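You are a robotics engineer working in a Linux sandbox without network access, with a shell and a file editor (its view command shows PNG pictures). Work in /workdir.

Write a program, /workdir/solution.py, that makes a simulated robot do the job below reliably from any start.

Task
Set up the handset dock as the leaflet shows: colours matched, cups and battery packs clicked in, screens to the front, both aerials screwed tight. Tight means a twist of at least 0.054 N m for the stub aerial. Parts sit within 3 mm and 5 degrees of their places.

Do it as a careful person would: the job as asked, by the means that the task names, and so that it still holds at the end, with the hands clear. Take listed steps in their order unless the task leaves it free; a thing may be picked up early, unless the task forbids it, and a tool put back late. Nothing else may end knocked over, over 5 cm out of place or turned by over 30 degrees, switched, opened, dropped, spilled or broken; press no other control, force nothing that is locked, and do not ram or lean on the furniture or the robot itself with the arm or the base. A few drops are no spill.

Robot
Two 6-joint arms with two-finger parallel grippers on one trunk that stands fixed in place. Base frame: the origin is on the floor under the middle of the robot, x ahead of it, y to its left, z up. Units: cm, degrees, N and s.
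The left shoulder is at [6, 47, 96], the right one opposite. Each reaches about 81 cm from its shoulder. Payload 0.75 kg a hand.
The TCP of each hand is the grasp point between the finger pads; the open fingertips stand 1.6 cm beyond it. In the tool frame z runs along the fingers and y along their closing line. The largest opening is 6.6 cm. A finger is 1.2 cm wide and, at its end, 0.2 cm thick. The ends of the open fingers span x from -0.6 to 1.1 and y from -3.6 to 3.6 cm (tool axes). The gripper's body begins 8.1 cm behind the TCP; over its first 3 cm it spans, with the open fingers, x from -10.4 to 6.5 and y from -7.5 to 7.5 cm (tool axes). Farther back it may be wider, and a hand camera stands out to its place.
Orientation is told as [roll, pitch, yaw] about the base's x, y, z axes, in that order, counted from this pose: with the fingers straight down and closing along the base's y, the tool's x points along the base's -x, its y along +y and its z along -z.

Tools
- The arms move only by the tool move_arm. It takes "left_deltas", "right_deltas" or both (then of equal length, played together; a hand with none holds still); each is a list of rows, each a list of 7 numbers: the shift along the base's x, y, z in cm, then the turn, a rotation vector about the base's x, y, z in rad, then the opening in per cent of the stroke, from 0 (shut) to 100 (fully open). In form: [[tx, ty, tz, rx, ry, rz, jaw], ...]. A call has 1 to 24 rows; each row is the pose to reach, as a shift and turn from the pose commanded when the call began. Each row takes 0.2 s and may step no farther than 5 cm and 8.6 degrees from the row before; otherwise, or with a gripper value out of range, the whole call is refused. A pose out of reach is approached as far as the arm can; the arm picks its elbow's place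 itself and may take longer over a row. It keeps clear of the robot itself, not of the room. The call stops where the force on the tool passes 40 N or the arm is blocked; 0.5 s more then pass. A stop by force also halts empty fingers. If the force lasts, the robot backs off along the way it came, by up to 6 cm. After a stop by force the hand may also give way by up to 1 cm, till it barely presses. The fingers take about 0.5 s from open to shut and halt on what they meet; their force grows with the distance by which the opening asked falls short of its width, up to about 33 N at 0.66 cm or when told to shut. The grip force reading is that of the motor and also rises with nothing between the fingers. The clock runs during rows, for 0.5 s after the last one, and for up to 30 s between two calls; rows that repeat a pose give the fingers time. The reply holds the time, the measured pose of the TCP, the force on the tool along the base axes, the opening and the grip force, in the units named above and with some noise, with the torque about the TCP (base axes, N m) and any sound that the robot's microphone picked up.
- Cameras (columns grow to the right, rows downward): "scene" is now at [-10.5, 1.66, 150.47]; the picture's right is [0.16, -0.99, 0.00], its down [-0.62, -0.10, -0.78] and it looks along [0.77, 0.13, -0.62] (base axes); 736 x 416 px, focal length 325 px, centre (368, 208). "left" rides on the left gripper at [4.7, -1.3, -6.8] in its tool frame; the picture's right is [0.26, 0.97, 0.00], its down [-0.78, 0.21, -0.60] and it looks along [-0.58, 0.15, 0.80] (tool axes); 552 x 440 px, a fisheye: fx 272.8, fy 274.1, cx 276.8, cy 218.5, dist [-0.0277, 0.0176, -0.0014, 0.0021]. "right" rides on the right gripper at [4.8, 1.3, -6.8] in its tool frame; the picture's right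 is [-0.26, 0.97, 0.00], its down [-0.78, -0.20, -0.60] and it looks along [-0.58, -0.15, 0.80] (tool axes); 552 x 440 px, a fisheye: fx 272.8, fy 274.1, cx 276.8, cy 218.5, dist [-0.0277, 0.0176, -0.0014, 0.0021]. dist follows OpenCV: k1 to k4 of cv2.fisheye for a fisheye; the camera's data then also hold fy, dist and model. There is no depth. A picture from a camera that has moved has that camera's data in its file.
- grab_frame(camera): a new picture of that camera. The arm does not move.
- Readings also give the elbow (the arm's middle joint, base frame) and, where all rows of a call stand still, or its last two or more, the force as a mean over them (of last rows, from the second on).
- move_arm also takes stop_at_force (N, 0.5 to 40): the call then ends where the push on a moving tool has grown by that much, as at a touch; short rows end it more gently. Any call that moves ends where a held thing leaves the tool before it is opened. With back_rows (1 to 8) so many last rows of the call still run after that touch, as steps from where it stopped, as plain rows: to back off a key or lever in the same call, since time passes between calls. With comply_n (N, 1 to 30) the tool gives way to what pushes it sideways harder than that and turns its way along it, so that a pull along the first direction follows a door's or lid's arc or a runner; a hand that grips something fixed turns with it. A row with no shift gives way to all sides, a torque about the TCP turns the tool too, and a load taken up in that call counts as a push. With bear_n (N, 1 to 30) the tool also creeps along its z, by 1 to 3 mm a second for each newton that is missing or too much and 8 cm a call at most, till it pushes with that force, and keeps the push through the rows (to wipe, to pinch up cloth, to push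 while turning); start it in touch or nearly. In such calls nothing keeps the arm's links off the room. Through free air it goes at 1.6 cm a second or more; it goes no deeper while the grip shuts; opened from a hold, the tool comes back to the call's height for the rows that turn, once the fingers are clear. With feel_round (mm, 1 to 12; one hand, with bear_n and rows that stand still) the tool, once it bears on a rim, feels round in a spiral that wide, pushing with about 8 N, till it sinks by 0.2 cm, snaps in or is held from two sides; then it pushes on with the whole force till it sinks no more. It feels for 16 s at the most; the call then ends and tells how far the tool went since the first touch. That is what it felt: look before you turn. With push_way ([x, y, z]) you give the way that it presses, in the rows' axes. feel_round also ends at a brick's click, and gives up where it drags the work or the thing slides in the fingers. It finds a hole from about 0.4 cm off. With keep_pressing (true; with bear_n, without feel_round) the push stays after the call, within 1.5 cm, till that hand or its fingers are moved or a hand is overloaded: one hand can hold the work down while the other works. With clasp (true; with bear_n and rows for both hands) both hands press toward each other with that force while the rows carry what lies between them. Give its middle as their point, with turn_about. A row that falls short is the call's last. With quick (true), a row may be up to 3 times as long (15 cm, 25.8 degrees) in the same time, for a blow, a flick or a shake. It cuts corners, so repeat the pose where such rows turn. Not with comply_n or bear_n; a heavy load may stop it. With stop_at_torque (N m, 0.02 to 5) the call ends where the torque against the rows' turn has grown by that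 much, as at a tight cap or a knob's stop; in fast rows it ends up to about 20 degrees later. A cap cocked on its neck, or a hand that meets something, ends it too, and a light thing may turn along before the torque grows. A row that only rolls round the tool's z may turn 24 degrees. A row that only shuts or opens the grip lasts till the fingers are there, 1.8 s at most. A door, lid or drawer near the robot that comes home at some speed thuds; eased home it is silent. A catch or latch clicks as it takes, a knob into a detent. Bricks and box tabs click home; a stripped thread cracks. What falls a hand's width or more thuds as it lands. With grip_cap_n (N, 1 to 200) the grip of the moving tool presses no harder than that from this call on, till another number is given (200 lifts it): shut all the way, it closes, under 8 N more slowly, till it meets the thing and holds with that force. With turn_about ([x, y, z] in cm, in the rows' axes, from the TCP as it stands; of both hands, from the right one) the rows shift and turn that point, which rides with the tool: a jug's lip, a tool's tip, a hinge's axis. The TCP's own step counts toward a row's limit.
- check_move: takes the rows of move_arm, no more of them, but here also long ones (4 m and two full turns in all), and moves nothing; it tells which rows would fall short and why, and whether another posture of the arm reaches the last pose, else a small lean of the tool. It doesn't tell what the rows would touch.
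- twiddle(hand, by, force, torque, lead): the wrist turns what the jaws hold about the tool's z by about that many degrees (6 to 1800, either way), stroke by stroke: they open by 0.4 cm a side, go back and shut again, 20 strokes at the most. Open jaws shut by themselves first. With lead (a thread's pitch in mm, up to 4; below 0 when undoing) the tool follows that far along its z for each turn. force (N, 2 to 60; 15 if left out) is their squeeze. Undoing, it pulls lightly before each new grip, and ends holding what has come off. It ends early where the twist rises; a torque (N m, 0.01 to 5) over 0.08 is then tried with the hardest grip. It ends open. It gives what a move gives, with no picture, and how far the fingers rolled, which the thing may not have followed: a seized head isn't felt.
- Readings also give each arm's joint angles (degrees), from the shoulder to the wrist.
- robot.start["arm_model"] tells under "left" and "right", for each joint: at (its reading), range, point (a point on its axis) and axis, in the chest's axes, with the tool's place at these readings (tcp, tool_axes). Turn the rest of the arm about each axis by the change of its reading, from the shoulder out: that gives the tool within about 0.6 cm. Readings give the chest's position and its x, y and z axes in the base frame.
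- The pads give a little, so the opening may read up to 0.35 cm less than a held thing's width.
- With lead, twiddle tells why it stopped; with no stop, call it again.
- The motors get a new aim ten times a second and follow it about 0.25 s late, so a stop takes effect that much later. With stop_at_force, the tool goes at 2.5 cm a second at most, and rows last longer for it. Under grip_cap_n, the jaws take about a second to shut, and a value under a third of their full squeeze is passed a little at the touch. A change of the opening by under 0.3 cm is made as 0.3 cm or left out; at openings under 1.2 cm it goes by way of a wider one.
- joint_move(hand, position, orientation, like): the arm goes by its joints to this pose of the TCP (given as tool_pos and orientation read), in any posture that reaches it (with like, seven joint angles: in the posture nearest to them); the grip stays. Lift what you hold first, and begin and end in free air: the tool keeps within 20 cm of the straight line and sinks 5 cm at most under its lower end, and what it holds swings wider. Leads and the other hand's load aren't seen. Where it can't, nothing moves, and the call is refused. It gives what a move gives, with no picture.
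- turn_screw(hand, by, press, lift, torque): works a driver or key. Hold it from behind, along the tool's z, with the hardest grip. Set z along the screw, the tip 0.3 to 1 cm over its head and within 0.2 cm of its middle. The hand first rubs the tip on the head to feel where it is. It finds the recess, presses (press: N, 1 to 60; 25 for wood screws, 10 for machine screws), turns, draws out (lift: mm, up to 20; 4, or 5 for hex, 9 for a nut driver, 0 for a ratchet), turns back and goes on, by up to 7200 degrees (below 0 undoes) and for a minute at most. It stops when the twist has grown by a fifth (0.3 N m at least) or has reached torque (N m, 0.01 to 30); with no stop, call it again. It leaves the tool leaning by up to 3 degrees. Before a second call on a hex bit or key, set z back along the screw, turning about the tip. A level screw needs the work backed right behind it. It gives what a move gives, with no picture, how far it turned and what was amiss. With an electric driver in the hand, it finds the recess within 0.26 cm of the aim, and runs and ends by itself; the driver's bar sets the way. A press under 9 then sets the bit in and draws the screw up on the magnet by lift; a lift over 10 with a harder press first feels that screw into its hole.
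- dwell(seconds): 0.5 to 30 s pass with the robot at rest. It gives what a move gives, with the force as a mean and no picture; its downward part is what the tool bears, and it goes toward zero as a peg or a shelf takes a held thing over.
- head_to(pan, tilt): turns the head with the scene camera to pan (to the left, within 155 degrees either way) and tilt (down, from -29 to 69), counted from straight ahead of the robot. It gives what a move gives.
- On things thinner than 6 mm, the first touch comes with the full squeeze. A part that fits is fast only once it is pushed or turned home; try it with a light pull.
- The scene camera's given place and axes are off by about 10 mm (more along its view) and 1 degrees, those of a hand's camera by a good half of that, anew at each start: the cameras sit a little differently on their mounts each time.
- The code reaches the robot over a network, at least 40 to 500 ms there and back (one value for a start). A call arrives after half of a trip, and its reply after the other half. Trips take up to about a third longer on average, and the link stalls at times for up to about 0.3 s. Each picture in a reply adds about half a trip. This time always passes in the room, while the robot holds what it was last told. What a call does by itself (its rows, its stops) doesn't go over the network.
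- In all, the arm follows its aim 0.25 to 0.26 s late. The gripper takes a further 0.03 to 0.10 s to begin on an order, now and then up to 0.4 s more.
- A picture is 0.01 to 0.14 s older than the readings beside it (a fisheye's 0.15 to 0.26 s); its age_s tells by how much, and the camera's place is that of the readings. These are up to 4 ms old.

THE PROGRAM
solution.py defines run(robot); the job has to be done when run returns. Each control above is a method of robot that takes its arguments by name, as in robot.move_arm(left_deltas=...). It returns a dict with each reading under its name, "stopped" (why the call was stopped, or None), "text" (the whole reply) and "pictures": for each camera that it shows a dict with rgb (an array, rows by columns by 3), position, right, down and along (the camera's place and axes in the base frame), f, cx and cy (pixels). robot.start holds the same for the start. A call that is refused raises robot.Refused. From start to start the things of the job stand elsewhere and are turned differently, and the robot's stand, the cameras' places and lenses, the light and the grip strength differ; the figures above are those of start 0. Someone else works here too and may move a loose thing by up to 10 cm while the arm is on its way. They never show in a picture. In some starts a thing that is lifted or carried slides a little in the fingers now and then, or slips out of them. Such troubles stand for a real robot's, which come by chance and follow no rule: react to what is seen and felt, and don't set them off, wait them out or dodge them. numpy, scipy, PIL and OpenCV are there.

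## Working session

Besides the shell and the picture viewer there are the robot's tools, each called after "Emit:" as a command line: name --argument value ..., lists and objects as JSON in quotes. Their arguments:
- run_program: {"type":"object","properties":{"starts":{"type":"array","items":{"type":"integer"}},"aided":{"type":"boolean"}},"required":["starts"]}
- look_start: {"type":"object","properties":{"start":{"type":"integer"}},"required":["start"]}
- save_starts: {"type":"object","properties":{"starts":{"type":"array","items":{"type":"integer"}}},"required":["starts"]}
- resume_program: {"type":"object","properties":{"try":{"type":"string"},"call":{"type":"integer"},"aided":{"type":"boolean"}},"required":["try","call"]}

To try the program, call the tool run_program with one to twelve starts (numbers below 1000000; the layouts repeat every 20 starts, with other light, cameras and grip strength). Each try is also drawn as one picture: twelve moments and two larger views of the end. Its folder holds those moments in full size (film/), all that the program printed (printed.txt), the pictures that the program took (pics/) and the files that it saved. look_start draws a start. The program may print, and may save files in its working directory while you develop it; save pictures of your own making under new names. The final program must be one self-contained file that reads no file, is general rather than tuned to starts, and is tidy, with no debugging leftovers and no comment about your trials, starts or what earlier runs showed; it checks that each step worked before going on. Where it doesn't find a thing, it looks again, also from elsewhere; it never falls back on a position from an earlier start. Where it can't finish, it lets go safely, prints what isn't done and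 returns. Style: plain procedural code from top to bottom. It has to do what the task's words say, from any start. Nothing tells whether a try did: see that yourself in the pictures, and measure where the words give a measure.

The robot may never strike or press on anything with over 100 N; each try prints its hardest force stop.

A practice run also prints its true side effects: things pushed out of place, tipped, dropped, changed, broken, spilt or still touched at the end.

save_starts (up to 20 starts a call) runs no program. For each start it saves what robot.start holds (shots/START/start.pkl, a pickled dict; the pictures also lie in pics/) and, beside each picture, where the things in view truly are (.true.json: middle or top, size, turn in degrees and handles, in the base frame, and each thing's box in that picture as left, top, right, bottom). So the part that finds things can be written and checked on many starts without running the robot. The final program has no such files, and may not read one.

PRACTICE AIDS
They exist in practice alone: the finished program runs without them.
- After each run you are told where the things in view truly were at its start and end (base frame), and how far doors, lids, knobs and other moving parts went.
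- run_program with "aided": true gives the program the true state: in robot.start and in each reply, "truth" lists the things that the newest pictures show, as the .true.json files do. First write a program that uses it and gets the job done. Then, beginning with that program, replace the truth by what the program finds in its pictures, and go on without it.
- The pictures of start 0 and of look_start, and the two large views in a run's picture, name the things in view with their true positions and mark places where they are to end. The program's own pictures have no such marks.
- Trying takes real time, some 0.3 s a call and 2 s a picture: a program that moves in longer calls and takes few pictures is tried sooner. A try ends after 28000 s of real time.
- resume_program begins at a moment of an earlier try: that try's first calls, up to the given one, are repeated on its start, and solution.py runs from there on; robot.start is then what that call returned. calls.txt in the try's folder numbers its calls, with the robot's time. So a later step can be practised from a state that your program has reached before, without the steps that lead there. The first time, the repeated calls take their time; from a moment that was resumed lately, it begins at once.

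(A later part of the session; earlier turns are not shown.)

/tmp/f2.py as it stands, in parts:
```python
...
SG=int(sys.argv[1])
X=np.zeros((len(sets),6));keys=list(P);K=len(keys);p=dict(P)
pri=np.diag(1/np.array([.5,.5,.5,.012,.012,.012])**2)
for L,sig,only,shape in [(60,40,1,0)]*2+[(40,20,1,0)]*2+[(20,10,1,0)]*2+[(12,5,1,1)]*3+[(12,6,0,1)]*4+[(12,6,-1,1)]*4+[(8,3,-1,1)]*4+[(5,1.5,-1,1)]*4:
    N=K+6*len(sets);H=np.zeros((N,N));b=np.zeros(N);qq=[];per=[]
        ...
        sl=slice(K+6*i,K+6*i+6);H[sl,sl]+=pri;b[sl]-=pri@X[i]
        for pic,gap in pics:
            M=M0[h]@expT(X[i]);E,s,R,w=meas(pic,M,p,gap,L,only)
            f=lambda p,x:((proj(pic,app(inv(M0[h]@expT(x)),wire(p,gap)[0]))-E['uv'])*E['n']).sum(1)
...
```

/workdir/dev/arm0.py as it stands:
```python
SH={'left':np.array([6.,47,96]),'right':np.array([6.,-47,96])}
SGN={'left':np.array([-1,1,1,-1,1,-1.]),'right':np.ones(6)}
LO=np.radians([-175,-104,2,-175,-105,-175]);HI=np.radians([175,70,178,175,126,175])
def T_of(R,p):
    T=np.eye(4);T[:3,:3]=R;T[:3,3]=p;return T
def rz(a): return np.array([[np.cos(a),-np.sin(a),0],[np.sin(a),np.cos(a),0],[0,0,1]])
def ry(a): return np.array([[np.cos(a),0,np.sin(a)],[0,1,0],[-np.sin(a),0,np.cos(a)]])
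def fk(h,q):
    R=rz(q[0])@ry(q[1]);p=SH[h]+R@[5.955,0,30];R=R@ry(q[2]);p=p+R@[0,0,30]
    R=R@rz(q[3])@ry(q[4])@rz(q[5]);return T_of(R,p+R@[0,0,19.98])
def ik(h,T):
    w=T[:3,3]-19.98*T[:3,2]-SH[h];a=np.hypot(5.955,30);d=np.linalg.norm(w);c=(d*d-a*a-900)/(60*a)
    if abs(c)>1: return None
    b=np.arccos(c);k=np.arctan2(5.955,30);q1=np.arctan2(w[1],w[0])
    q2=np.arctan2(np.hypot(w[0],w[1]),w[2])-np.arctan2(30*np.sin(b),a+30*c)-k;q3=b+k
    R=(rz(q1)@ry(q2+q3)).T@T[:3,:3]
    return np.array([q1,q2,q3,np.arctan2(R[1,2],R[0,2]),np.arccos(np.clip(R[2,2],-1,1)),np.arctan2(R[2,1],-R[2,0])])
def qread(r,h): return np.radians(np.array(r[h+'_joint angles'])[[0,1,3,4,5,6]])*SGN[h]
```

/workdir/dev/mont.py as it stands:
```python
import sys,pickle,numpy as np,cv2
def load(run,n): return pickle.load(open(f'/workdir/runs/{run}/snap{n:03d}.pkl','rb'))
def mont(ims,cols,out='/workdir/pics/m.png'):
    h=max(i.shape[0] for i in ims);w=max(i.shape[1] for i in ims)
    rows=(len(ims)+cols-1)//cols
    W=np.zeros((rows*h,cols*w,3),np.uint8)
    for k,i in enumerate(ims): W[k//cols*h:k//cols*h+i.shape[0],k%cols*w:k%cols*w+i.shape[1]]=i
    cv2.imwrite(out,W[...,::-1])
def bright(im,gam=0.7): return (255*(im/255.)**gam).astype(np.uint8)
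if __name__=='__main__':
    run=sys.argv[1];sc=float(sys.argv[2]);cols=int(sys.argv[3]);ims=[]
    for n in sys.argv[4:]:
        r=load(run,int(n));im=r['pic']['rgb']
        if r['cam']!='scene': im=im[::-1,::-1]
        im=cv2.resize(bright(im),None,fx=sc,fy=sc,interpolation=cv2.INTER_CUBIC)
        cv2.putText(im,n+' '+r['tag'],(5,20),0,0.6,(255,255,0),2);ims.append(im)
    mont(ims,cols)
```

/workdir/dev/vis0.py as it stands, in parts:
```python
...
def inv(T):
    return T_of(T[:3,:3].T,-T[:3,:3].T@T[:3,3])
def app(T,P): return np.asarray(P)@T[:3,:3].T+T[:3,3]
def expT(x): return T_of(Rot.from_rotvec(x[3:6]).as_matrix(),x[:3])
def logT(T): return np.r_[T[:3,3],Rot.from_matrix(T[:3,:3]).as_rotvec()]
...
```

View /workdir/start0/pics/000_scene.png

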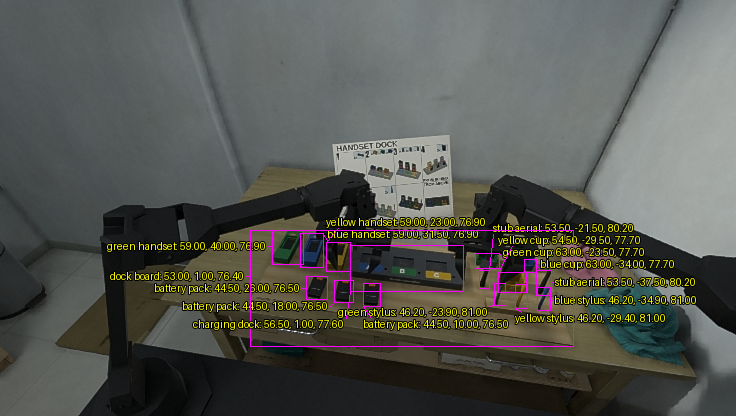

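```bash
cd /workdir && mkdir -p keep && cp /tmp/cal.pkl /tmp/cams2.pkl /tmp/f2.py /tmp/cal.py /tmp/ba.py keep/ ; python3 dev/mont.py 004_start2 1.5 2 0 1 2 3; python3 -c "
import pickle
p=pickle.load(open('/tmp/cams2.pkl','rb'))[2];print({k:round(float(v),3) for k,v in p.items()})"; cat shots/0/pics/000_scene.true.json | head -c 3000; ls runs/006_start10 | head -20; cat runs/006_start10/calls.txt | head -5
```

```text
{'dh': 2.915, 'py': 0.993, 'px': -0.003, 'pw': 3.141, 'pd': 1.947, 'pz': 0.678, 'pitch': 9.989, 'lx0': -5.019, 'lx1': -2.385, 'ly0': -4.105, 'ly1': 3.127, 'hx': -3.613, 'hy': -4.986, 'hr': 0.424, 'sx': 4.433, 'sy': 14.791, 'sr': 0.174, 'nr': 0.518, 'nh': 0.284, 'sh': 1.05, 'cw': 0.163, 'cl': 0.308, 'cp': 0.801, 'bz0': 4.088, 'bz1': 10.317, 'bw': 1.886, 'bd': 0.879, 'bs': 0.028, 'bsd': 0.794, 'oz0': 10.742, 'oz1': 11.381, 'ow': 0.914, 'dm': 0.319, 'kh': 1.152, 'kw': 1.773, 'kl': 3.004, 'ko0': 2.254, 'ko1': 3.178, 'kow': 0.969, 'cf': 0.775, 'ct': 0.487, 'cs': 0.253, 'ch': 3.867, 'cfh': 2.554, 'cbh': 4.199, 'ar': 0.531, 'acr': 0.773, 'ach': 1.401, 'tr': 0.371, 'thr': 0.489, 'th0': 8.37, 'rx': -10.53, 'rw': 1.509, 'rl': 7.991, 'rh': 2.139, 'ry': -30.477}
{"time_s": 0.0, "things": [{"name": "blue handset", "centre": [59.0, 31.5, 76.9], "size": [5.2, 13.0, 2.6], "yaw": -88.0, "tilt": 0, "foot_top_z": [75.6, 78.2], "box": [300, 233, 323, 267]}, {"name": "blue stylus", "centre": [46.2, -34.9, 81.0], "size": [1.1, 1.1, 10.0], "yaw": -90.0, "tilt": 3, "foot_top_z": [76.0, 86.0], "box": [537, 287, 550, 310]}, {"name": "green handset", "centre": [59.0, 40.0, 76.9], "size": [5.2, 13.0, 2.6], "yaw": -92.0, "tilt": 0, "foot_top_z": [75.6, 78.2], "box": [272, 230, 303, 264]}, {"name": "green stylus", "centre": [46.2, -23.9, 81.0], "size": [1.1, 1.1, 10.0], "yaw": -90.0, "tilt":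 3, "foot_top_z": [76.0, 86.0], "box": [494, 283, 505, 305]}, {"name": "yellow handset", "centre": [59.0, 23.0, 76.9], "size": [5.2, 13.0, 2.6], "yaw": -89.0, "tilt": 0, "foot_top_z": [75.6, 78.2], "box": [326, 242, 350, 271]}, {"name": "yellow stylus", "centre": [46.2, -29.4, 81.0], "size": [1.1, 1.1, 10.0], "yaw": -90.0, "tilt": 3, "foot_top_z": [76.0, 86.0], "box": [515, 284, 527, 308]}, {"name": "blue cup", "centre": [63.0, -34.0, 77.7], "size": [6.2, 3.8, 4.2], "yaw": -86.0, "tilt": 0, "foot_top_z": [75.6, 79.8], "box": [524, 259, 536, 272]}, {"name": "battery pack", "centre": [44.5, 26.0, 76.5], "size": [4.2, 6.6, 1.8], "yaw": -93.0, "tilt": 0, "foot_top_z": [75.6, 77.4], "box": [306, 276, 327, 299]}, {"name": "green cup", "centre": [63.0, -23.5, 77.7], "size": [6.2, 3.8, 4.2], "yaw": -93.0, "tilt": 0, "foot_top_z": [75.6, 79.8], "box": [475, 253, 499, 268]}, {"name": "battery pack", "centre": [44.5, 18.0, 76.5], "size": [4.2, 6.6, 1.8], "yaw": -88.0, "tilt": 0, "foot_top_z": [75.6, 77.4], "box": [334, 280, 353, 302]}, {"name": "yellow cup", "centre": [54.5, -29.5, 77.7], "size": [6.2, 3.8, 4.2], "yaw": -88.0, "tilt": 0, "foot_top_z": [75.6, 79.8], "box": [498, 272, 526, 292]}, {"name": "battery pack", "centre": [44.5, 10.0, 76.5], "size": [4.2, 6.6, 1.8], "yaw": -86.0, "tilt": 0, "foot_top_z": [75.6, 77.4], "box": [363, 283, 380, 306]}, {"name": "stub aerial", "centre": [53.5, -21.5, 80.2], "size": [1.6, 1.6, 9.2], "yaw": -90.0, "tilt": 0, "foot_top_z": [75.6, 84.8], "box": [479, 270, 489, 288]}, {"name": "stub aerial", "centre": [53.5, -37.5, 80.2], "size": [1.6, 1.6, 9.2], "yaw": -90.0, "tilt": 0, "foot_top_z": [75.6, 84.8], "box": [536, 270, 551, 295]}, {"name": "dock board", "centre": [53.0, 1.0, 76.4], "size": [86.0, 30.0, 2.8], "yaw": -90.0, "tilt": 0, "foot_top_z":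 [75.0, 77.8], "box": [250, 230, 573, 346]}, {"name": "charging dock", "centre": [56.5, 1.0, 77.6], "size": [33.0, 12.0, 4.0], "yaw": -90.0, "tilt": 0, "foot_top_z": [75.6, 79.6], "box": [350, 245, 463, 291]}]}calls.txt
film
film.png
log.pkl
pics
printed.txt
snap000.pkl
snap001.pkl
snap002.pkl
snap003.pkl
snap004.pkl
snap005.pkl
snap006.pkl
snap007.pkl
snap008.pkl
snap009.pkl
snap010.pkl
snap011.pkl
snap012.pkl
snap013.pkl
1 3.0 s move_arm
2 6.2 s move_arm
3 9.2 s move_arm
4 10.4 s move_arm
5 11.6 s move_arm
```

View /workdir/pics/m.png

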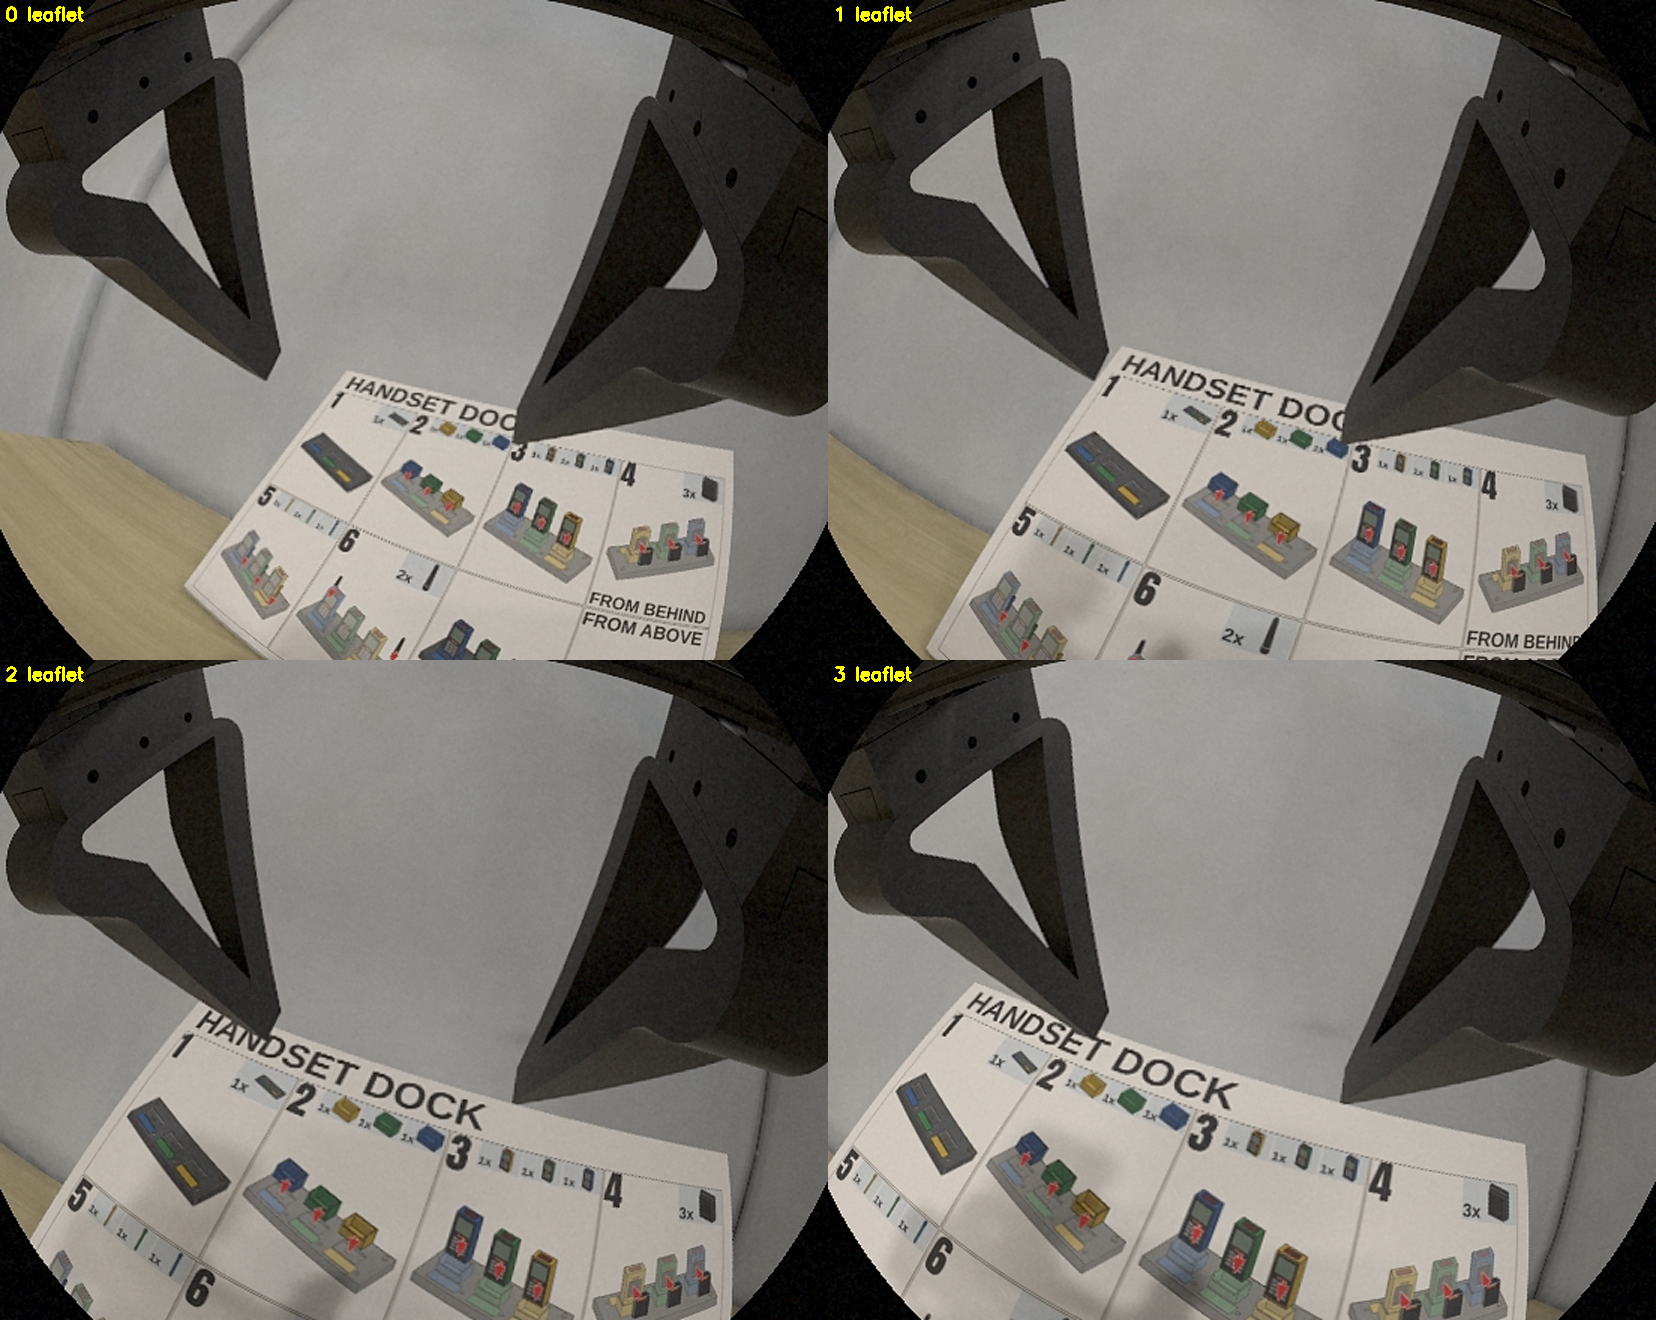

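```bash
cd /workdir && cat > dev/fit1.py <<'E'
import sys;sys.path.insert(0,'/workdir/dev')
from vis0 import *
exec(open('/workdir/dev/arm0.py').read())
from scipy.optimize import least_squares
M0={'left':T_of(Rot.from_rotvec([-0.5441,-0.4184,1.2642]).as_matrix(),[4.664,-1.248,-6.832]),'right':T_of(Rot.from_rotvec([-0.4484,-0.5823,1.7593]).as_matrix(),[4.666,1.298,-6.798])}
res=pickle.load(open('/workdir/keep/cal.pkl','rb'))
def chain(h,q):
    R=rz(q[0]);ax=[np.array([0,0,1.]),R[:,1],R[:,1]];R=R@ry(q[1]);p1=SH[h];p2=p1+R@[5.955,0,30];R=R@ry(q[2]);p3=p2+R@[0,0,30]
    ax.append(R[:,2]);R=R@rz(q[3]);ax.append(R[:,1]);R=R@ry(q[4]);ax.append(R[:,2]);R=R@rz(q[5])
    return np.array(ax),np.array([p1,p1,p2,p3,p3,p3]),T_of(R,p3+R@[0,0,19.98])
def torque(h,q):
    ax,pt,T=chain(h,q);ms=[(1,0.8,pt[1]*.35+pt[2]*.65),(2,.75,pt[2]*.4+pt[3]*.6),(5,0.85,app(T,[-0.6,0,-11.5]))]
    return np.array([sum(np.dot(ax[j],np.cross(c-pt[j],[0,0,-9.81*m]))/100 for k,m,c in ms if k>=j) for j in range(6)])
def feats(mode,tau,q):
    F=[np.eye(6)*np.radians(2)]
    if 'c' in mode: F.append(np.diag(tau*np.radians([0,.3,.5,1,1,0])))
    if 'b' in mode: F.append(np.diag(np.tanh(tau/0.1)*np.radians(.5)))
    if 's' in mode: F.append(np.diag((q-[0,0,1.2,0,1,0])*.01))
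    if 'w' in mode: F+= [np.diag(np.sin(q)*.01),np.diag(np.cos(q)*.01)]
    return np.hstack(F)
if __name__=='__main__':
  for mode in sys.argv[1:]:
    print('MODE',mode)
    for run in('006_start10','006_start30'):
      for h in SH:
        D=[v for k,v in res.items() if k[0]==run and v['cam']==h and v['q']>.2]
        Q=[ik(h,v['C0']@np.eye(4)) for v in D]
        Q=[ik(h,T_of(Rot.from_euler('xyz',v['read'][h+'_orientation'],degrees=True).as_matrix()@np.diag([-1,1,-1]),v['read'][h+'_tool_pos'])) for v in D]
        Mn=inv(fk(h,Q[0]))@D[0]['C0']
        Q=[ik(h,v['C0']@inv(Mn)) for v in D]
        Fs=[feats(mode,torque(h,q),q) for q in Q];n=Fs[0].shape[1]
        def err(x):
            B=T_of(np.eye(3),SH[h])@expT(x[:6]*[.3,.3,.3,.005,.005,.005]*(1 if 'B' in mode else 1e-3))@T_of(np.eye(3),-SH[h])
            M=Mn@expT(x[6:12]*[.5,.5,.6,.01,.01,.01])
            return np.array([logT(inv(v['C']@T_of(np.eye(3),[0,0,18]))@B@fk(h,q+F@x[12:])@M@T_of(np.eye(3),[0,0,18])) for v,q,F in zip(D,Q,Fs)])
        s=least_squares(lambda x:np.r_[(err(x)/[.05,.05,.1,.004,.004,.004]).ravel(),x],np.zeros(12+n),loss='soft_l1')
        e=err(s.x);print(run,h,len(D),'rms cm',np.sqrt((e[:,:3]**2).mean(0)).round(3),'deg',np.degrees(np.sqrt((e[:,3:]**2).mean(0))).round(2));print('    ',s.x.round(2).tolist())
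E
python3 dev/fit1.py o c cb cbB cbsB cbwB
```

```text
MODE o
006_start10 left 25 rms cm [0.091 0.072 0.085] deg [0.31 0.27 0.18]
     [0.03, -0.01, 0.0, -0.01, 0.01, 0.0, 0.48, 0.78, -0.06, 0.62, -0.7, -0.14, 0.81, 0.18, -0.53, -1.31, 1.41, 3.25]
006_start10 right 27 rms cm [0.063 0.042 0.04 ] deg [0.18 0.24 0.11]
     [0.0, 0.04, 0.01, -0.0, -0.0, 0.0, 1.26, 0.05, 0.27, -0.11, 0.82, 0.69, 0.7, 0.3, -0.39, -1.85, 0.01, 0.64]
006_start30 left 27 rms cm [0.088 0.076 0.088] deg [0.38 0.32 0.18]
     [0.04, -0.02, 0.0, -0.01, 0.01, 0.0, 0.46, 0.65, 0.09, 0.38, 0.41, 0.7, 0.82, 0.14, -0.48, -1.34, 1.35, 3.43]
006_start30 right 27 rms cm [0.06  0.045 0.04 ] deg [0.21 0.25 0.12]
     [0.01, 0.04, 0.01, -0.0, -0.0, 0.0, 0.52, 0.24, -1.85, -0.33, -0.3, -0.09, 0.69, 0.32, -0.41, -1.84, 0.03, 0.62]
MODE c
006_start10 left 25 rms cm [0.082 0.05  0.057] deg [0.27 0.26 0.16]
     [0.02, 0.01, 0.0, -0.01, 0.01, 0.0, 0.46, 0.86, -0.19, 0.62, -0.64, -0.11, 0.83, 0.53, -0.7, -1.37, 1.41, 3.27, -0.0, -0.23, 0.12, -0.85, 0.09, 0.0]
006_start10 right 27 rms cm [0.056 0.042 0.044] deg [0.18 0.23 0.11]
     [-0.0, 0.03, 0.01, -0.0, -0.0, 0.0, 1.25, 0.04, 0.27, -0.17, 0.82, 0.69, 0.7, 0.38, 0.03, -1.84, 0.05, 0.64, -0.0, -0.03, -0.52, 0.01, 0.41, 0.0]
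006_start30 left 27 rms cm [0.077 0.049 0.062] deg [0.31 0.34 0.18]
     [0.02, 0.0, 0.01, -0.01, 0.01, 0.0, 0.44, 0.69, -0.03, 0.32, 0.46, 0.76, 0.84, 0.47, -0.77, -1.4, 1.37, 3.44, 0.0, -0.2, 0.22, -0.81, 0.51, 0.0]
006_start30 right 27 rms cm [0.052 0.044 0.047] deg [0.19 0.23 0.12]
     [0.0, 0.03, 0.01, -0.0, -0.0, 0.0, 0.5, 0.24, -1.9, -0.42, -0.3, -0.09, 0.68, 0.52, -0.01, -1.82, 0.08, 0.6, 0.0, -0.1, -0.53, -0.09, 0.36, 0.0]
MODE cb
006_start10 left 25 rms cm [0.081 0.05  0.055] deg [0.27 0.26 0.16]
     [0.02, 0.01, 0.0, -0.01, 0.01, 0.0, 0.46, 0.85, -0.18, 0.61, -0.62, -0.1, 0.83, 0.51, -0.59, -1.37, 1.42, 3.27, 0.0, -0.24, 0.03, -0.37, -0.25, 0.0, 0.0, 0.11, -0.13, -0.19, 0.16, -0.11]
006_start10 right 27 rms cm [0.053 0.038 0.043] deg [0.18 0.24 0.12]
     [-0.0, 0.03, 0.01, -0.0, -0.0, 0.0, 1.25, 0.03, 0.27, -0.18, 0.83, 0.69, 0.7, 0.36, 0.03, -1.84, 0.04, 0.63, -0.0, -0.03, -0.53, -0.06, -0.13, -0.0, 0.0, 0.09, 0.01, 0.05, 0.3, 0.0]
006_start30 left 27 rms cm [0.074 0.049 0.061] deg [0.31 0.33 0.18]
     [0.02, 0.0, 0.0, -0.01, 0.01, 0.0, 0.44, 0.69, -0.02, 0.31, 0.48, 0.78, 0.84, 0.45, -0.61, -1.4, 1.39, 3.44, 0.0, -0.2, 0.06, -0.37, 0.06, -0.0, 0.0, 0.1, -0.13, -0.18, 0.22, -0.62]
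006_start30 right 27 rms cm [0.051 0.042 0.047] deg [0.18 0.24 0.12]
     [0.0, 0.03, 0.01, -0.0, -0.0, 0.0, 0.5, 0.25, -1.9, -0.43, -0.29, -0.08, 0.68, 0.5, -0.0, -1.81, 0.08, 0.6, -0.0, -0.1, -0.55, -0.17, -0.05, -0.0, 0.0, 0.11, -0.0, 0.04, 0.22, -0.2]
MODE cbB
006_start10 left 25 rms cm [0.042 0.034 0.029] deg [0.17 0.12 0.07]
     [2.66, 1.12, 0.12, -1.1, 0.05, 0.05, 0.42, 0.78, -0.0, 0.61, -0.67, -0.12, 0.34, 0.04, -0.15, -1.24, 1.35, 2.78, 0.0, 0.02, -0.01, 0.25, 0.16, 0.0, -0.0, 0.01, -0.04, -0.08, -0.02, -0.0]
006_start10 right 27 rms cm [0.024 0.033 0.032] deg [0.14 0.1  0.07]
     [-1.23, 1.18, 0.05, -0.52, 0.16, 0.06, 1.17, 0.0, 0.34, -0.17, 0.93, 0.67, 0.45, 0.12, 0.02, -1.81, 0.02, 0.44, -0.0, 0.03, -0.36, 0.1, 0.25, 0.0, -0.0, 0.03, 0.0, -0.01, 0.06, -0.08]
006_start30 left 27 rms cm [0.035 0.037 0.028] deg [0.15 0.12 0.09]
     [2.52, 0.91, 0.09, -1.24, 0.34, 0.05, 0.43, 0.67, 0.09, 0.38, 0.41, 0.7, 0.38, -0.01, -0.14, -1.25, 1.32, 2.99, 0.0, 0.04, 0.03, 0.25, 0.08, 0.0, -0.0, -0.0, -0.04, -0.13, 0.02, -0.27]
006_start30 right 27 rms cm [0.026 0.033 0.025] deg [0.14 0.1  0.07]
     [-1.15, 1.12, 0.46, -0.6, 0.38, 0.06, 0.44, 0.16, -1.76, -0.45, -0.2, -0.06, 0.46, 0.22, -0.02, -1.81, 0.01, 0.42, -0.0, -0.02, -0.32, 0.12, 0.34, 0.0, 0.0, 0.05, -0.01, -0.02, -0.05, -0.24]
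MODE cbsB
006_start10 left 25 rms cm [0.04  0.033 0.029] deg [0.17 0.11 0.07]
     [2.64, 1.1, 0.11, -1.06, 0.04, 0.04, 0.42, 0.8, -0.02, 0.6, -0.67, -0.13, 0.33, 0.0, 0.04, -1.24, 1.32, 2.79, -0.0, 0.08, -0.19, 0.25, 0.33, 0.0, -0.0, 0.0, 0.01, -0.05, -0.03, 0.03, -0.08, -0.26, -0.1, 0.08, 0.08, -0.06]
006_start10 right 27 rms cm [0.023 0.033 0.034] deg [0.14 0.11 0.06]
     [-1.18, 1.12, 0.05, -0.47, 0.15, 0.06, 1.17, 0.04, 0.3, -0.17, 0.93, 0.68, 0.51, 0.14, -0.05, -1.82, -0.0, 0.45, -0.0, 0.04, -0.31, 0.18, 0.21, 0.0, -0.0, 0.04, -0.01, -0.01, 0.09, -0.11, -0.16, -0.0, 0.07, 0.04, 0.12, -0.0]
006_start30 left 27 rms cm [0.031 0.034 0.028] deg [0.15 0.13 0.08]
     [2.44, 1.0, 0.05, -1.12, 0.35, 0.05, 0.43, 0.67, 0.09, 0.37, 0.4, 0.69, 0.35, -0.05, -0.21, -1.26, 1.34, 3.0, -0.0, 0.12, -0.01, 0.33, 0.24, -0.0, 0.0, -0.01, -0.05, -0.11, 0.04, -0.26, -0.14, -0.03, 0.23, 0.06, 0.28, -0.05]
006_start30 right 27 rms cm [0.024 0.032 0.028] deg [0.14 0.1  0.07]
     [-1.08, 1.07, 0.42, -0.52, 0.34, 0.07, 0.44, 0.21, -1.81, -0.45, -0.2, -0.06, 0.51, 0.2, -0.05, -1.82, -0.02, 0.43, 0.0, 0.04, -0.29, 0.29, 0.39, 0.0, -0.0, 0.05, -0.01, -0.02, -0.02, -0.32, -0.17, -0.1, 0.1, 0.13, 0.22, 0.0]
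MODE cbwB
006_start10 left 25 rms cm [0.039 0.032 0.03 ] deg [0.17 0.11 0.06]
     [2.66, 1.11, 0.13, -1.06, 0.03, 0.05, 0.42, 0.79, -0.01, 0.61, -0.67, -0.12, 0.41, -0.09, 0.02, -1.19, 1.45, 2.77, -0.0, 0.07, -0.18, 0.31, 0.2, 0.0, -0.0, -0.02, 0.0, -0.08, 0.04, -0.01, 0.13, -0.01, 0.03, 0.05, -0.38, -0.13, -0.22, 0.29, 0.04, -0.19, -0.3, -0.0]
006_start10 right 27 rms cm [0.022 0.032 0.034] deg [0.14 0.1  0.07]
     [-1.17, 1.13, 0.05, -0.49, 0.09, 0.06, 1.17, 0.03, 0.32, -0.17, 0.94, 0.68, 0.45, 0.06, -0.09, -1.84, 0.17, 0.44, -0.0, 0.07, -0.22, 0.19, 0.07, -0.0, 0.0, 0.01, -0.02, -0.02, 0.15, -0.09, -0.06, 0.09, -0.08, -0.02, -0.53, 0.01, 0.13, 0.17, -0.16, 0.09, -0.3, 0.04]
006_start30 left 27 rms cm [0.031 0.033 0.029] deg [0.15 0.13 0.08]
     [2.49, 0.95, 0.1, -1.2, 0.26, 0.05, 0.43, 0.65, 0.11, 0.37, 0.4, 0.69, 0.41, -0.17, -0.15, -1.22, 1.36, 2.99, 0.0, 0.15, 0.06, 0.43, 0.14, 0.0, -0.0, -0.04, -0.04, -0.13, 0.08, -0.28, -0.01, -0.08, -0.2, 0.04, -0.01, -0.09, -0.16, 0.31, -0.2, -0.12, -0.26, 0.02]
006_start30 right 27 rms cm [0.023 0.032 0.026] deg [0.13 0.1  0.07]
     [-1.07, 1.07, 0.43, -0.51, 0.3, 0.07, 0.44, 0.2, -1.8, -0.45, -0.2, -0.06, 0.51, 0.13, -0.09, -1.79, 0.06, 0.43, -0.0, 0.03, -0.22, 0.26, 0.33, -0.0, 0.0, 0.03, -0.02, 0.02, -0.0, -0.27, -0.22, 0.08, -0.05, 0.17, -0.16, 0.03, 0.06, 0.23, -0.15, -0.08, -0.28, 0.04]
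```

```bash
cd /workdir && cat > /tmp/s.py <<'E'
import sys;sys.path.insert(0,'/workdir/dev')
from fit1 import *
np.set_printoptions(suppress=True,linewidth=200)
for run in('006_start10','006_start30'):
  L=pickle.load(open(f'runs/{run}/log.pkl','rb'))
  for h in SH:
    l=[e for e in L if e['h']==h];A=[];E=[];S=[];F=[]
    for a,b in zip(l,l[1:]):
        if b['tag']!='go':continue
        q=qread(b['r'],h);A.append(torque(h,q));E.append(np.degrees(q-b['q']));S.append(np.degrees(b['q']-a['q']))
    A,E,S=map(np.array,(A,E,S))
    for j in range(6):
        k=np.abs(S[:,j])>2
        X=np.c_[A[k,j],np.sign(S[k,j]),np.ones(k.sum())];c=np.linalg.lstsq(X,E[k,j],rcond=None)[0]
        print(run,h,j,c.round(2),'rms',(E[k,j]-X@c).std().round(2),'tau',A[:,j].min().round(1),A[:,j].max().round(1))
l=pickle.load(open(f'runs/006_start10/log.pkl','rb'))
print(l[5]['r']['text'])
E
python3 /tmp/s.py; cat dev/e4.py
```

```text
006_start10 left 0 [ 0.   -0.21 -0.02] rms 0.16 tau 0.0 0.0
006_start10 left 1 [ 0.33 -0.54 -1.63] rms 0.39 tau 3.1 9.8
006_start10 left 2 [-0.52 -0.17  1.11] rms 0.77 tau 3.3 4.2
006_start10 left 3 [ 2.61 -0.47 -0.06] rms 1.09 tau -0.4 0.3
006_start10 left 4 [0.86 0.06 1.56] rms 0.45 tau -0.2 0.4
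006_start10 left 5 [67.4  -0.24  0.47] rms 1.22 tau -0.0 0.0
006_start10 right 0 [ 0.   -0.2  -0.03] rms 0.13 tau 0.0 0.0
006_start10 right 1 [ 0.64 -0.48 -3.98] rms 0.91 tau 6.0 9.9
006_start10 right 2 [ 1.69  0.73 -8.34] rms 1.93 tau 3.3 4.2
006_start10 right 3 [ 1.45 -0.15  0.07] rms 0.37 tau -0.2 0.5
006_start10 right 4 [0.39 0.2  1.88] rms 1.03 tau -0.1 0.4
006_start10 right 5 [ 5.62 -0.24 -0.79] rms 0.73 tau -0.0 0.0
006_start30 left 0 [ 0.   -0.24 -0.08] rms 0.14 tau 0.0 0.0
006_start30 left 1 [ 0.37 -0.62 -1.95] rms 0.32 tau 3.2 9.8
006_start30 left 2 [-0.73 -0.24  1.99] rms 0.71 tau 3.3 4.1
006_start30 left 3 [ 1.8  -0.6  -0.14] rms 1.19 tau -0.5 0.3
006_start30 left 4 [2.05 0.16 1.43] rms 0.39 tau -0.2 0.4
006_start30 left 5 [76.73 -0.19  0.41] rms 1.27 tau -0.0 0.0
006_start30 right 0 [ 0.   -0.32  0.01] rms 0.13 tau 0.0 0.0
006_start30 right 1 [ 0.5  -0.69 -2.92] rms 0.45 tau 6.0 9.8
006_start30 right 2 [ 0.24  0.2  -2.08] rms 1.03 tau 3.3 4.2
006_start30 right 3 [ 1.09 -0.2   0.01] rms 0.22 tau -0.2 0.5
006_start30 right 4 [0.64 0.11 1.35] rms 0.63 tau -0.1 0.4
006_start30 right 5 [11.97 -0.26 -0.51] rms 0.54 tau -0.0 0.0
t: 12.8
left_tool_pos: [39.89, 20.25, 95.81]
left_orientation: [0.6, 1.4, -0.2]
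left_contact_force: [1.1, -0.4, 0.2]
left_mean force: [0.5, 0.31, -0.05]
left_moment: [0.1, 0.07, -0.07]
left_finger_gap: 6.59
left_finger_force: 0.1
left_joint angles: [38.1, 17.2, 0.0, 86.5, 0.4, 77.8, 37.8]
left_elbow: [17.5, 38.0, 122.89]
right_tool_pos: [30.03, -39.7, 105.63]
right_orientation: [-0.1, 1.0, 0.3]
right_contact_force: [4.6, 1.8, 2.5]
right_mean force: [4.57, 2.94, 2.89]
right_moment: [0.01, 0.14, -0.08]
right_finger_gap: 6.59
right_finger_force: 0.1
right_joint angles: [16.8, -19.8, 0.0, 111.0, 0.2, 89.8, 16.4]
right_elbow: [1.71, -48.32, 126.2]
left joints allow a turn about the tool's z of: [210.0, -130.0]
chest position: [-0.0, -0.0, 95.98]
chest axes: [[1.0, 0.0, 0.0], [0.0, 1.0, 0.0], [0.0, 0.0, 1.0]]
head pan, tilt: [4.4, 44.0]
def run(robot):
    init(robot);log=[]
    cmd={h:T_of(ori(robot.start[h+'_orientation']),robot.start[h+'_tool_pos']) for h in SH}
    def jmove(h,q,tag,hold=1):
        q0=ik(h,cmd[h]);T0=cmd[h]
        for n in range(1,200):
            Ts=[T0]+[fk(h,q0+(q-q0)*k/n) for k in range(1,n+1)]
            if all(np.linalg.norm(a[:3,3]-b[:3,3])<3 and Rot.from_matrix(a[:3,:3]@b[:3,:3].T).magnitude()<.13 for a,b in zip(Ts,Ts[1:])):break
        Ts=Ts[1:]+[Ts[-1]]*hold
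        for i in range(0,len(Ts),24):
            T0=cmd[h];rows=[[*map(float,T[:3,3]-T0[:3,3]),*map(float,Rot.from_matrix(T[:3,:3]@T0[:3,:3].T).as_rotvec()),100] for T in Ts[i:i+24]]
            r=robot.move_arm(**{h+'_deltas':rows});cmd[h]=Ts[i:i+24][-1];g.last=r
            odd=[(k,v) for k,v in r.items() if ' hand ' in k]
            if odd or r['stopped']: print('ODD',odd,r['stopped'])
        log.append(dict(h=h,q=q,tag=tag,r={k:v for k,v in r.items() if k not in('pictures','truth')}))
    jmove('right',ik('right',T_of(R0,[30,-40,105])),'home')
    h='left'
    for p,o in(([40,20,92],[0,0,0]),([56,3,90],[0,-55,0])):
        q=ik(h,T_of(ori(o),p));jmove(h,q,'go',0)
        for i in range(3):
            r=robot.dwell(seconds=1);log.append(dict(h=h,q=q,tag='dwell',r={k:v for k,v in r.items() if k not in('pictures','truth')}))
        for i in range(4): jmove(h,q,'same',0)
        for k,st in((0,.15),(1,.3),(2,.25),(4,.15)):
            for a in [*range(1,7),*range(5,-7,-1),*range(-5,1)]: jmove(h,q+np.eye(6)[k]*np.radians(a*st),f'J{k}',0)
    pickle.dump(log,open('log.pkl','wb'))
```

```bash
cd /workdir && sed -e 's/^ims=\[\]/print("s10",X[[12,34]].round(3));pickle.dump((X,p),open("\/workdir\/keep\/f2.pkl","wb"));sys.exit()/' keep/f2.py > /tmp/f3.py && time python3 /tmp/f3.py 1 | tail -3; cat > /tmp/s.py <<'E'
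import sys;sys.path.insert(0,'/workdir/dev')
from fit1 import *
for h in SH:
    D=[v for k,v in res.items() if k[0]=='006_start10' and v['cam']==h and v['q']>.2]
    Q=[ik(h,T_of(Rot.from_euler('xyz',v['read'][h+'_orientation'],degrees=True).as_matrix()@np.diag([-1,1,-1]),v['read'][h+'_tool_pos'])) for v in D]
    Ms=np.array([logT(inv(fk(h,q))@v['C0']) for q,v in zip(Q,D)]);print(Ms.mean(0).round(4),Ms.std(0).round(4),logT(M0[h]))
    Mn=expT(Ms.mean(0))
    Q=[ik(h,v['C0']@inv(Mn)) for v in D]
    def err(x):
        B=T_of(np.eye(3),SH[h])@expT(x[:6])@T_of(np.eye(3),-SH[h])
        M=M0[h]@expT(x[6:12])
        return np.array([logT(inv(v['C']@T_of(np.eye(3),[0,0,18]))@B@fk(h,q+x[12:])@M@T_of(np.eye(3),[0,0,18])) for v,q in zip(D,Q)])
    sg=np.r_[[.6]*3,[.007]*3,[.5]*3,[.007]*3,[.05]*6]
    s=least_squares(lambda x:np.r_[(err(x)/[.03,.03,.04,.002,.002,.002]).ravel(),x/sg],np.zeros(18),loss='soft_l1',x_scale=sg)
    e=err(s.x);print(h,len(D),'rms cm',np.sqrt((e[:,:3]**2).mean(0)).round(3),'deg',np.degrees(np.sqrt((e[:,3:]**2).mean(0))).round(2));print('    ',s.x.round(4).tolist());print(np.sqrt(np.diag(np.linalg.inv(s.jac.T@s.jac))).round(3))
E
python3 /tmp/s.py
```

```text
 [-0.32   0.123 -0.403 -0.021 -0.004  0.002]]
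s10 [[ 0.092  0.422  0.263 -0.005 -0.006 -0.006]
 [ 0.537  0.108  0.468 -0.011  0.017  0.008]]
[ 4.6668 -1.2423 -6.8409 -0.5435 -0.4187  1.2644] [0.0139 0.0198 0.0128 0.0009 0.0008 0.0006] [ 4.664  -1.248  -6.832  -0.5441 -0.4184  1.2642]
left 25 rms cm [0.042 0.036 0.026] deg [0.17 0.12 0.07]
     [0.8128, 0.3509, 0.0184, -0.006, 0.0, 0.0002, 0.2079, 0.4105, -0.0273, 0.0064, -0.0062, -0.0028, 0.0115, 0.0031, -0.0058, -0.0435, 0.0473, 0.0986]
[0.053 0.037 0.074 0.002 0.002 0.007 0.041 0.027 0.035 0.001 0.005 0.007
 0.007 0.003 0.002 0.001 0.001 0.009]
[ 4.6742  1.2953 -6.8088 -0.4479 -0.5825  1.7594] [0.0146 0.0129 0.0176 0.0006 0.0009 0.0005] [ 4.666   1.298  -6.798  -0.4484 -0.5823  1.7593]
right 27 rms cm [0.028 0.037 0.031] deg [0.14 0.1  0.06]
     [-0.3751, 0.3876, -0.0042, -0.0055, 0.0026, 0.0003, 0.5745, 0.0178, 0.1793, -0.0012, 0.01, 0.0053, 0.0153, 0.0014, -0.0097, -0.0632, 0.0004, 0.0168]
[0.05  0.033 0.066 0.002 0.001 0.007 0.053 0.021 0.028 0.001 0.007 0.009
 0.007 0.003 0.001 0.001 0.001 0.011]
real	0m14.153s
user	0m27.861s
sys	0m0.174s
```

```bash
cd /workdir && python3 - <<'E'
s=open('keep/f2.py').read()
s=s.replace("X=np.zeros((len(sets),6));","FIX={12:np.array([0.2079, 0.4105, -0.0273, 0.0064, -0.0062, -0.0028]),34:np.array([0.5745, 0.0178, 0.1793, -0.0012, 0.01, 0.0053])};X=np.zeros((len(sets),6));")
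s=s.replace("        for pic,gap in pics:\n            M=M0","        if i in FIX and shape:\n            pf=np.diag(1/np.array([.004,.003,.003,.0001,.0005,.0007])**2);H[sl,sl]+=pf;b[sl]-=pf@(X[i]-FIX[i])\n        for pic,gap in pics:\n            M=M0")
s=s.replace("ims=[]","print(X[[12,34]].round(3));ims=[]")
s=s.replace("(5,1.5,-1,1)]*4","(5,1.5,0,1)]*14").replace(",-1,1)]*4",",0,1)]*6")
open('/tmp/f3.py','w').write(s)
E
python3 /tmp/f3.py 1 | grep -v '^ *0\.[0-9]* 0' | cut -c1-400
```

```text
1 [np.float64(1.0), np.float64(0.88), np.float64(1.0), np.float64(1.0), np.float64(0.86), np.float64(0.99)]
-1 [np.float64(0.18), np.float64(0.07), np.float64(0.04), np.float64(0.32), np.float64(0.17), np.float64(0.03)]
[0.91 0.92 0.88 0.93 0.92 0.9  0.84 0.63 0.61 0.71 0.68 0.68 0.57 0.87
mean [-0.007 -0.108 -0.299 -0.007  0.001 -0.001] std [0.356 0.287 0.592 0.006 0.008 0.006] max [0.898 0.67  1.439 0.019 0.02  0.015]
[[ 0.000e+00 -2.720e-01 -3.240e-01 -5.000e-03 -5.000e-03 -1.000e-03]
 [-1.800e-02 -2.820e-01 -3.150e-01 -8.000e-03 -2.000e-03 -1.000e-03]
 [-4.250e-01  1.470e-01 -8.520e-01 -7.000e-03 -1.000e-02 -2.000e-03]
 [-4.590e-01  1.590e-01 -8.550e-01 -4.000e-03 -7.000e-03 -3.000e-03]
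 [ 1.690e-01 -2.900e-01 -1.187e+00 -8.000e-03  7.000e-03 -1.500e-02]
 [ 1.560e-01 -3.040e-01 -1.178e+00 -1.000e-02  7.000e-03 -1.400e-02]
 [-3.850e-01  1.600e-02 -6.950e-01 -1.900e-02 -4.000e-03  2.000e-03]
 [-3.880e-01  2.200e-02 -7.030e-01 -1.800e-02 -4.000e-03  1.000e-03]]
[[ 0.2    0.405 -0.029  0.006 -0.007 -0.002]
 [ 0.562  0.024  0.181 -0.001  0.008  0.007]]
```

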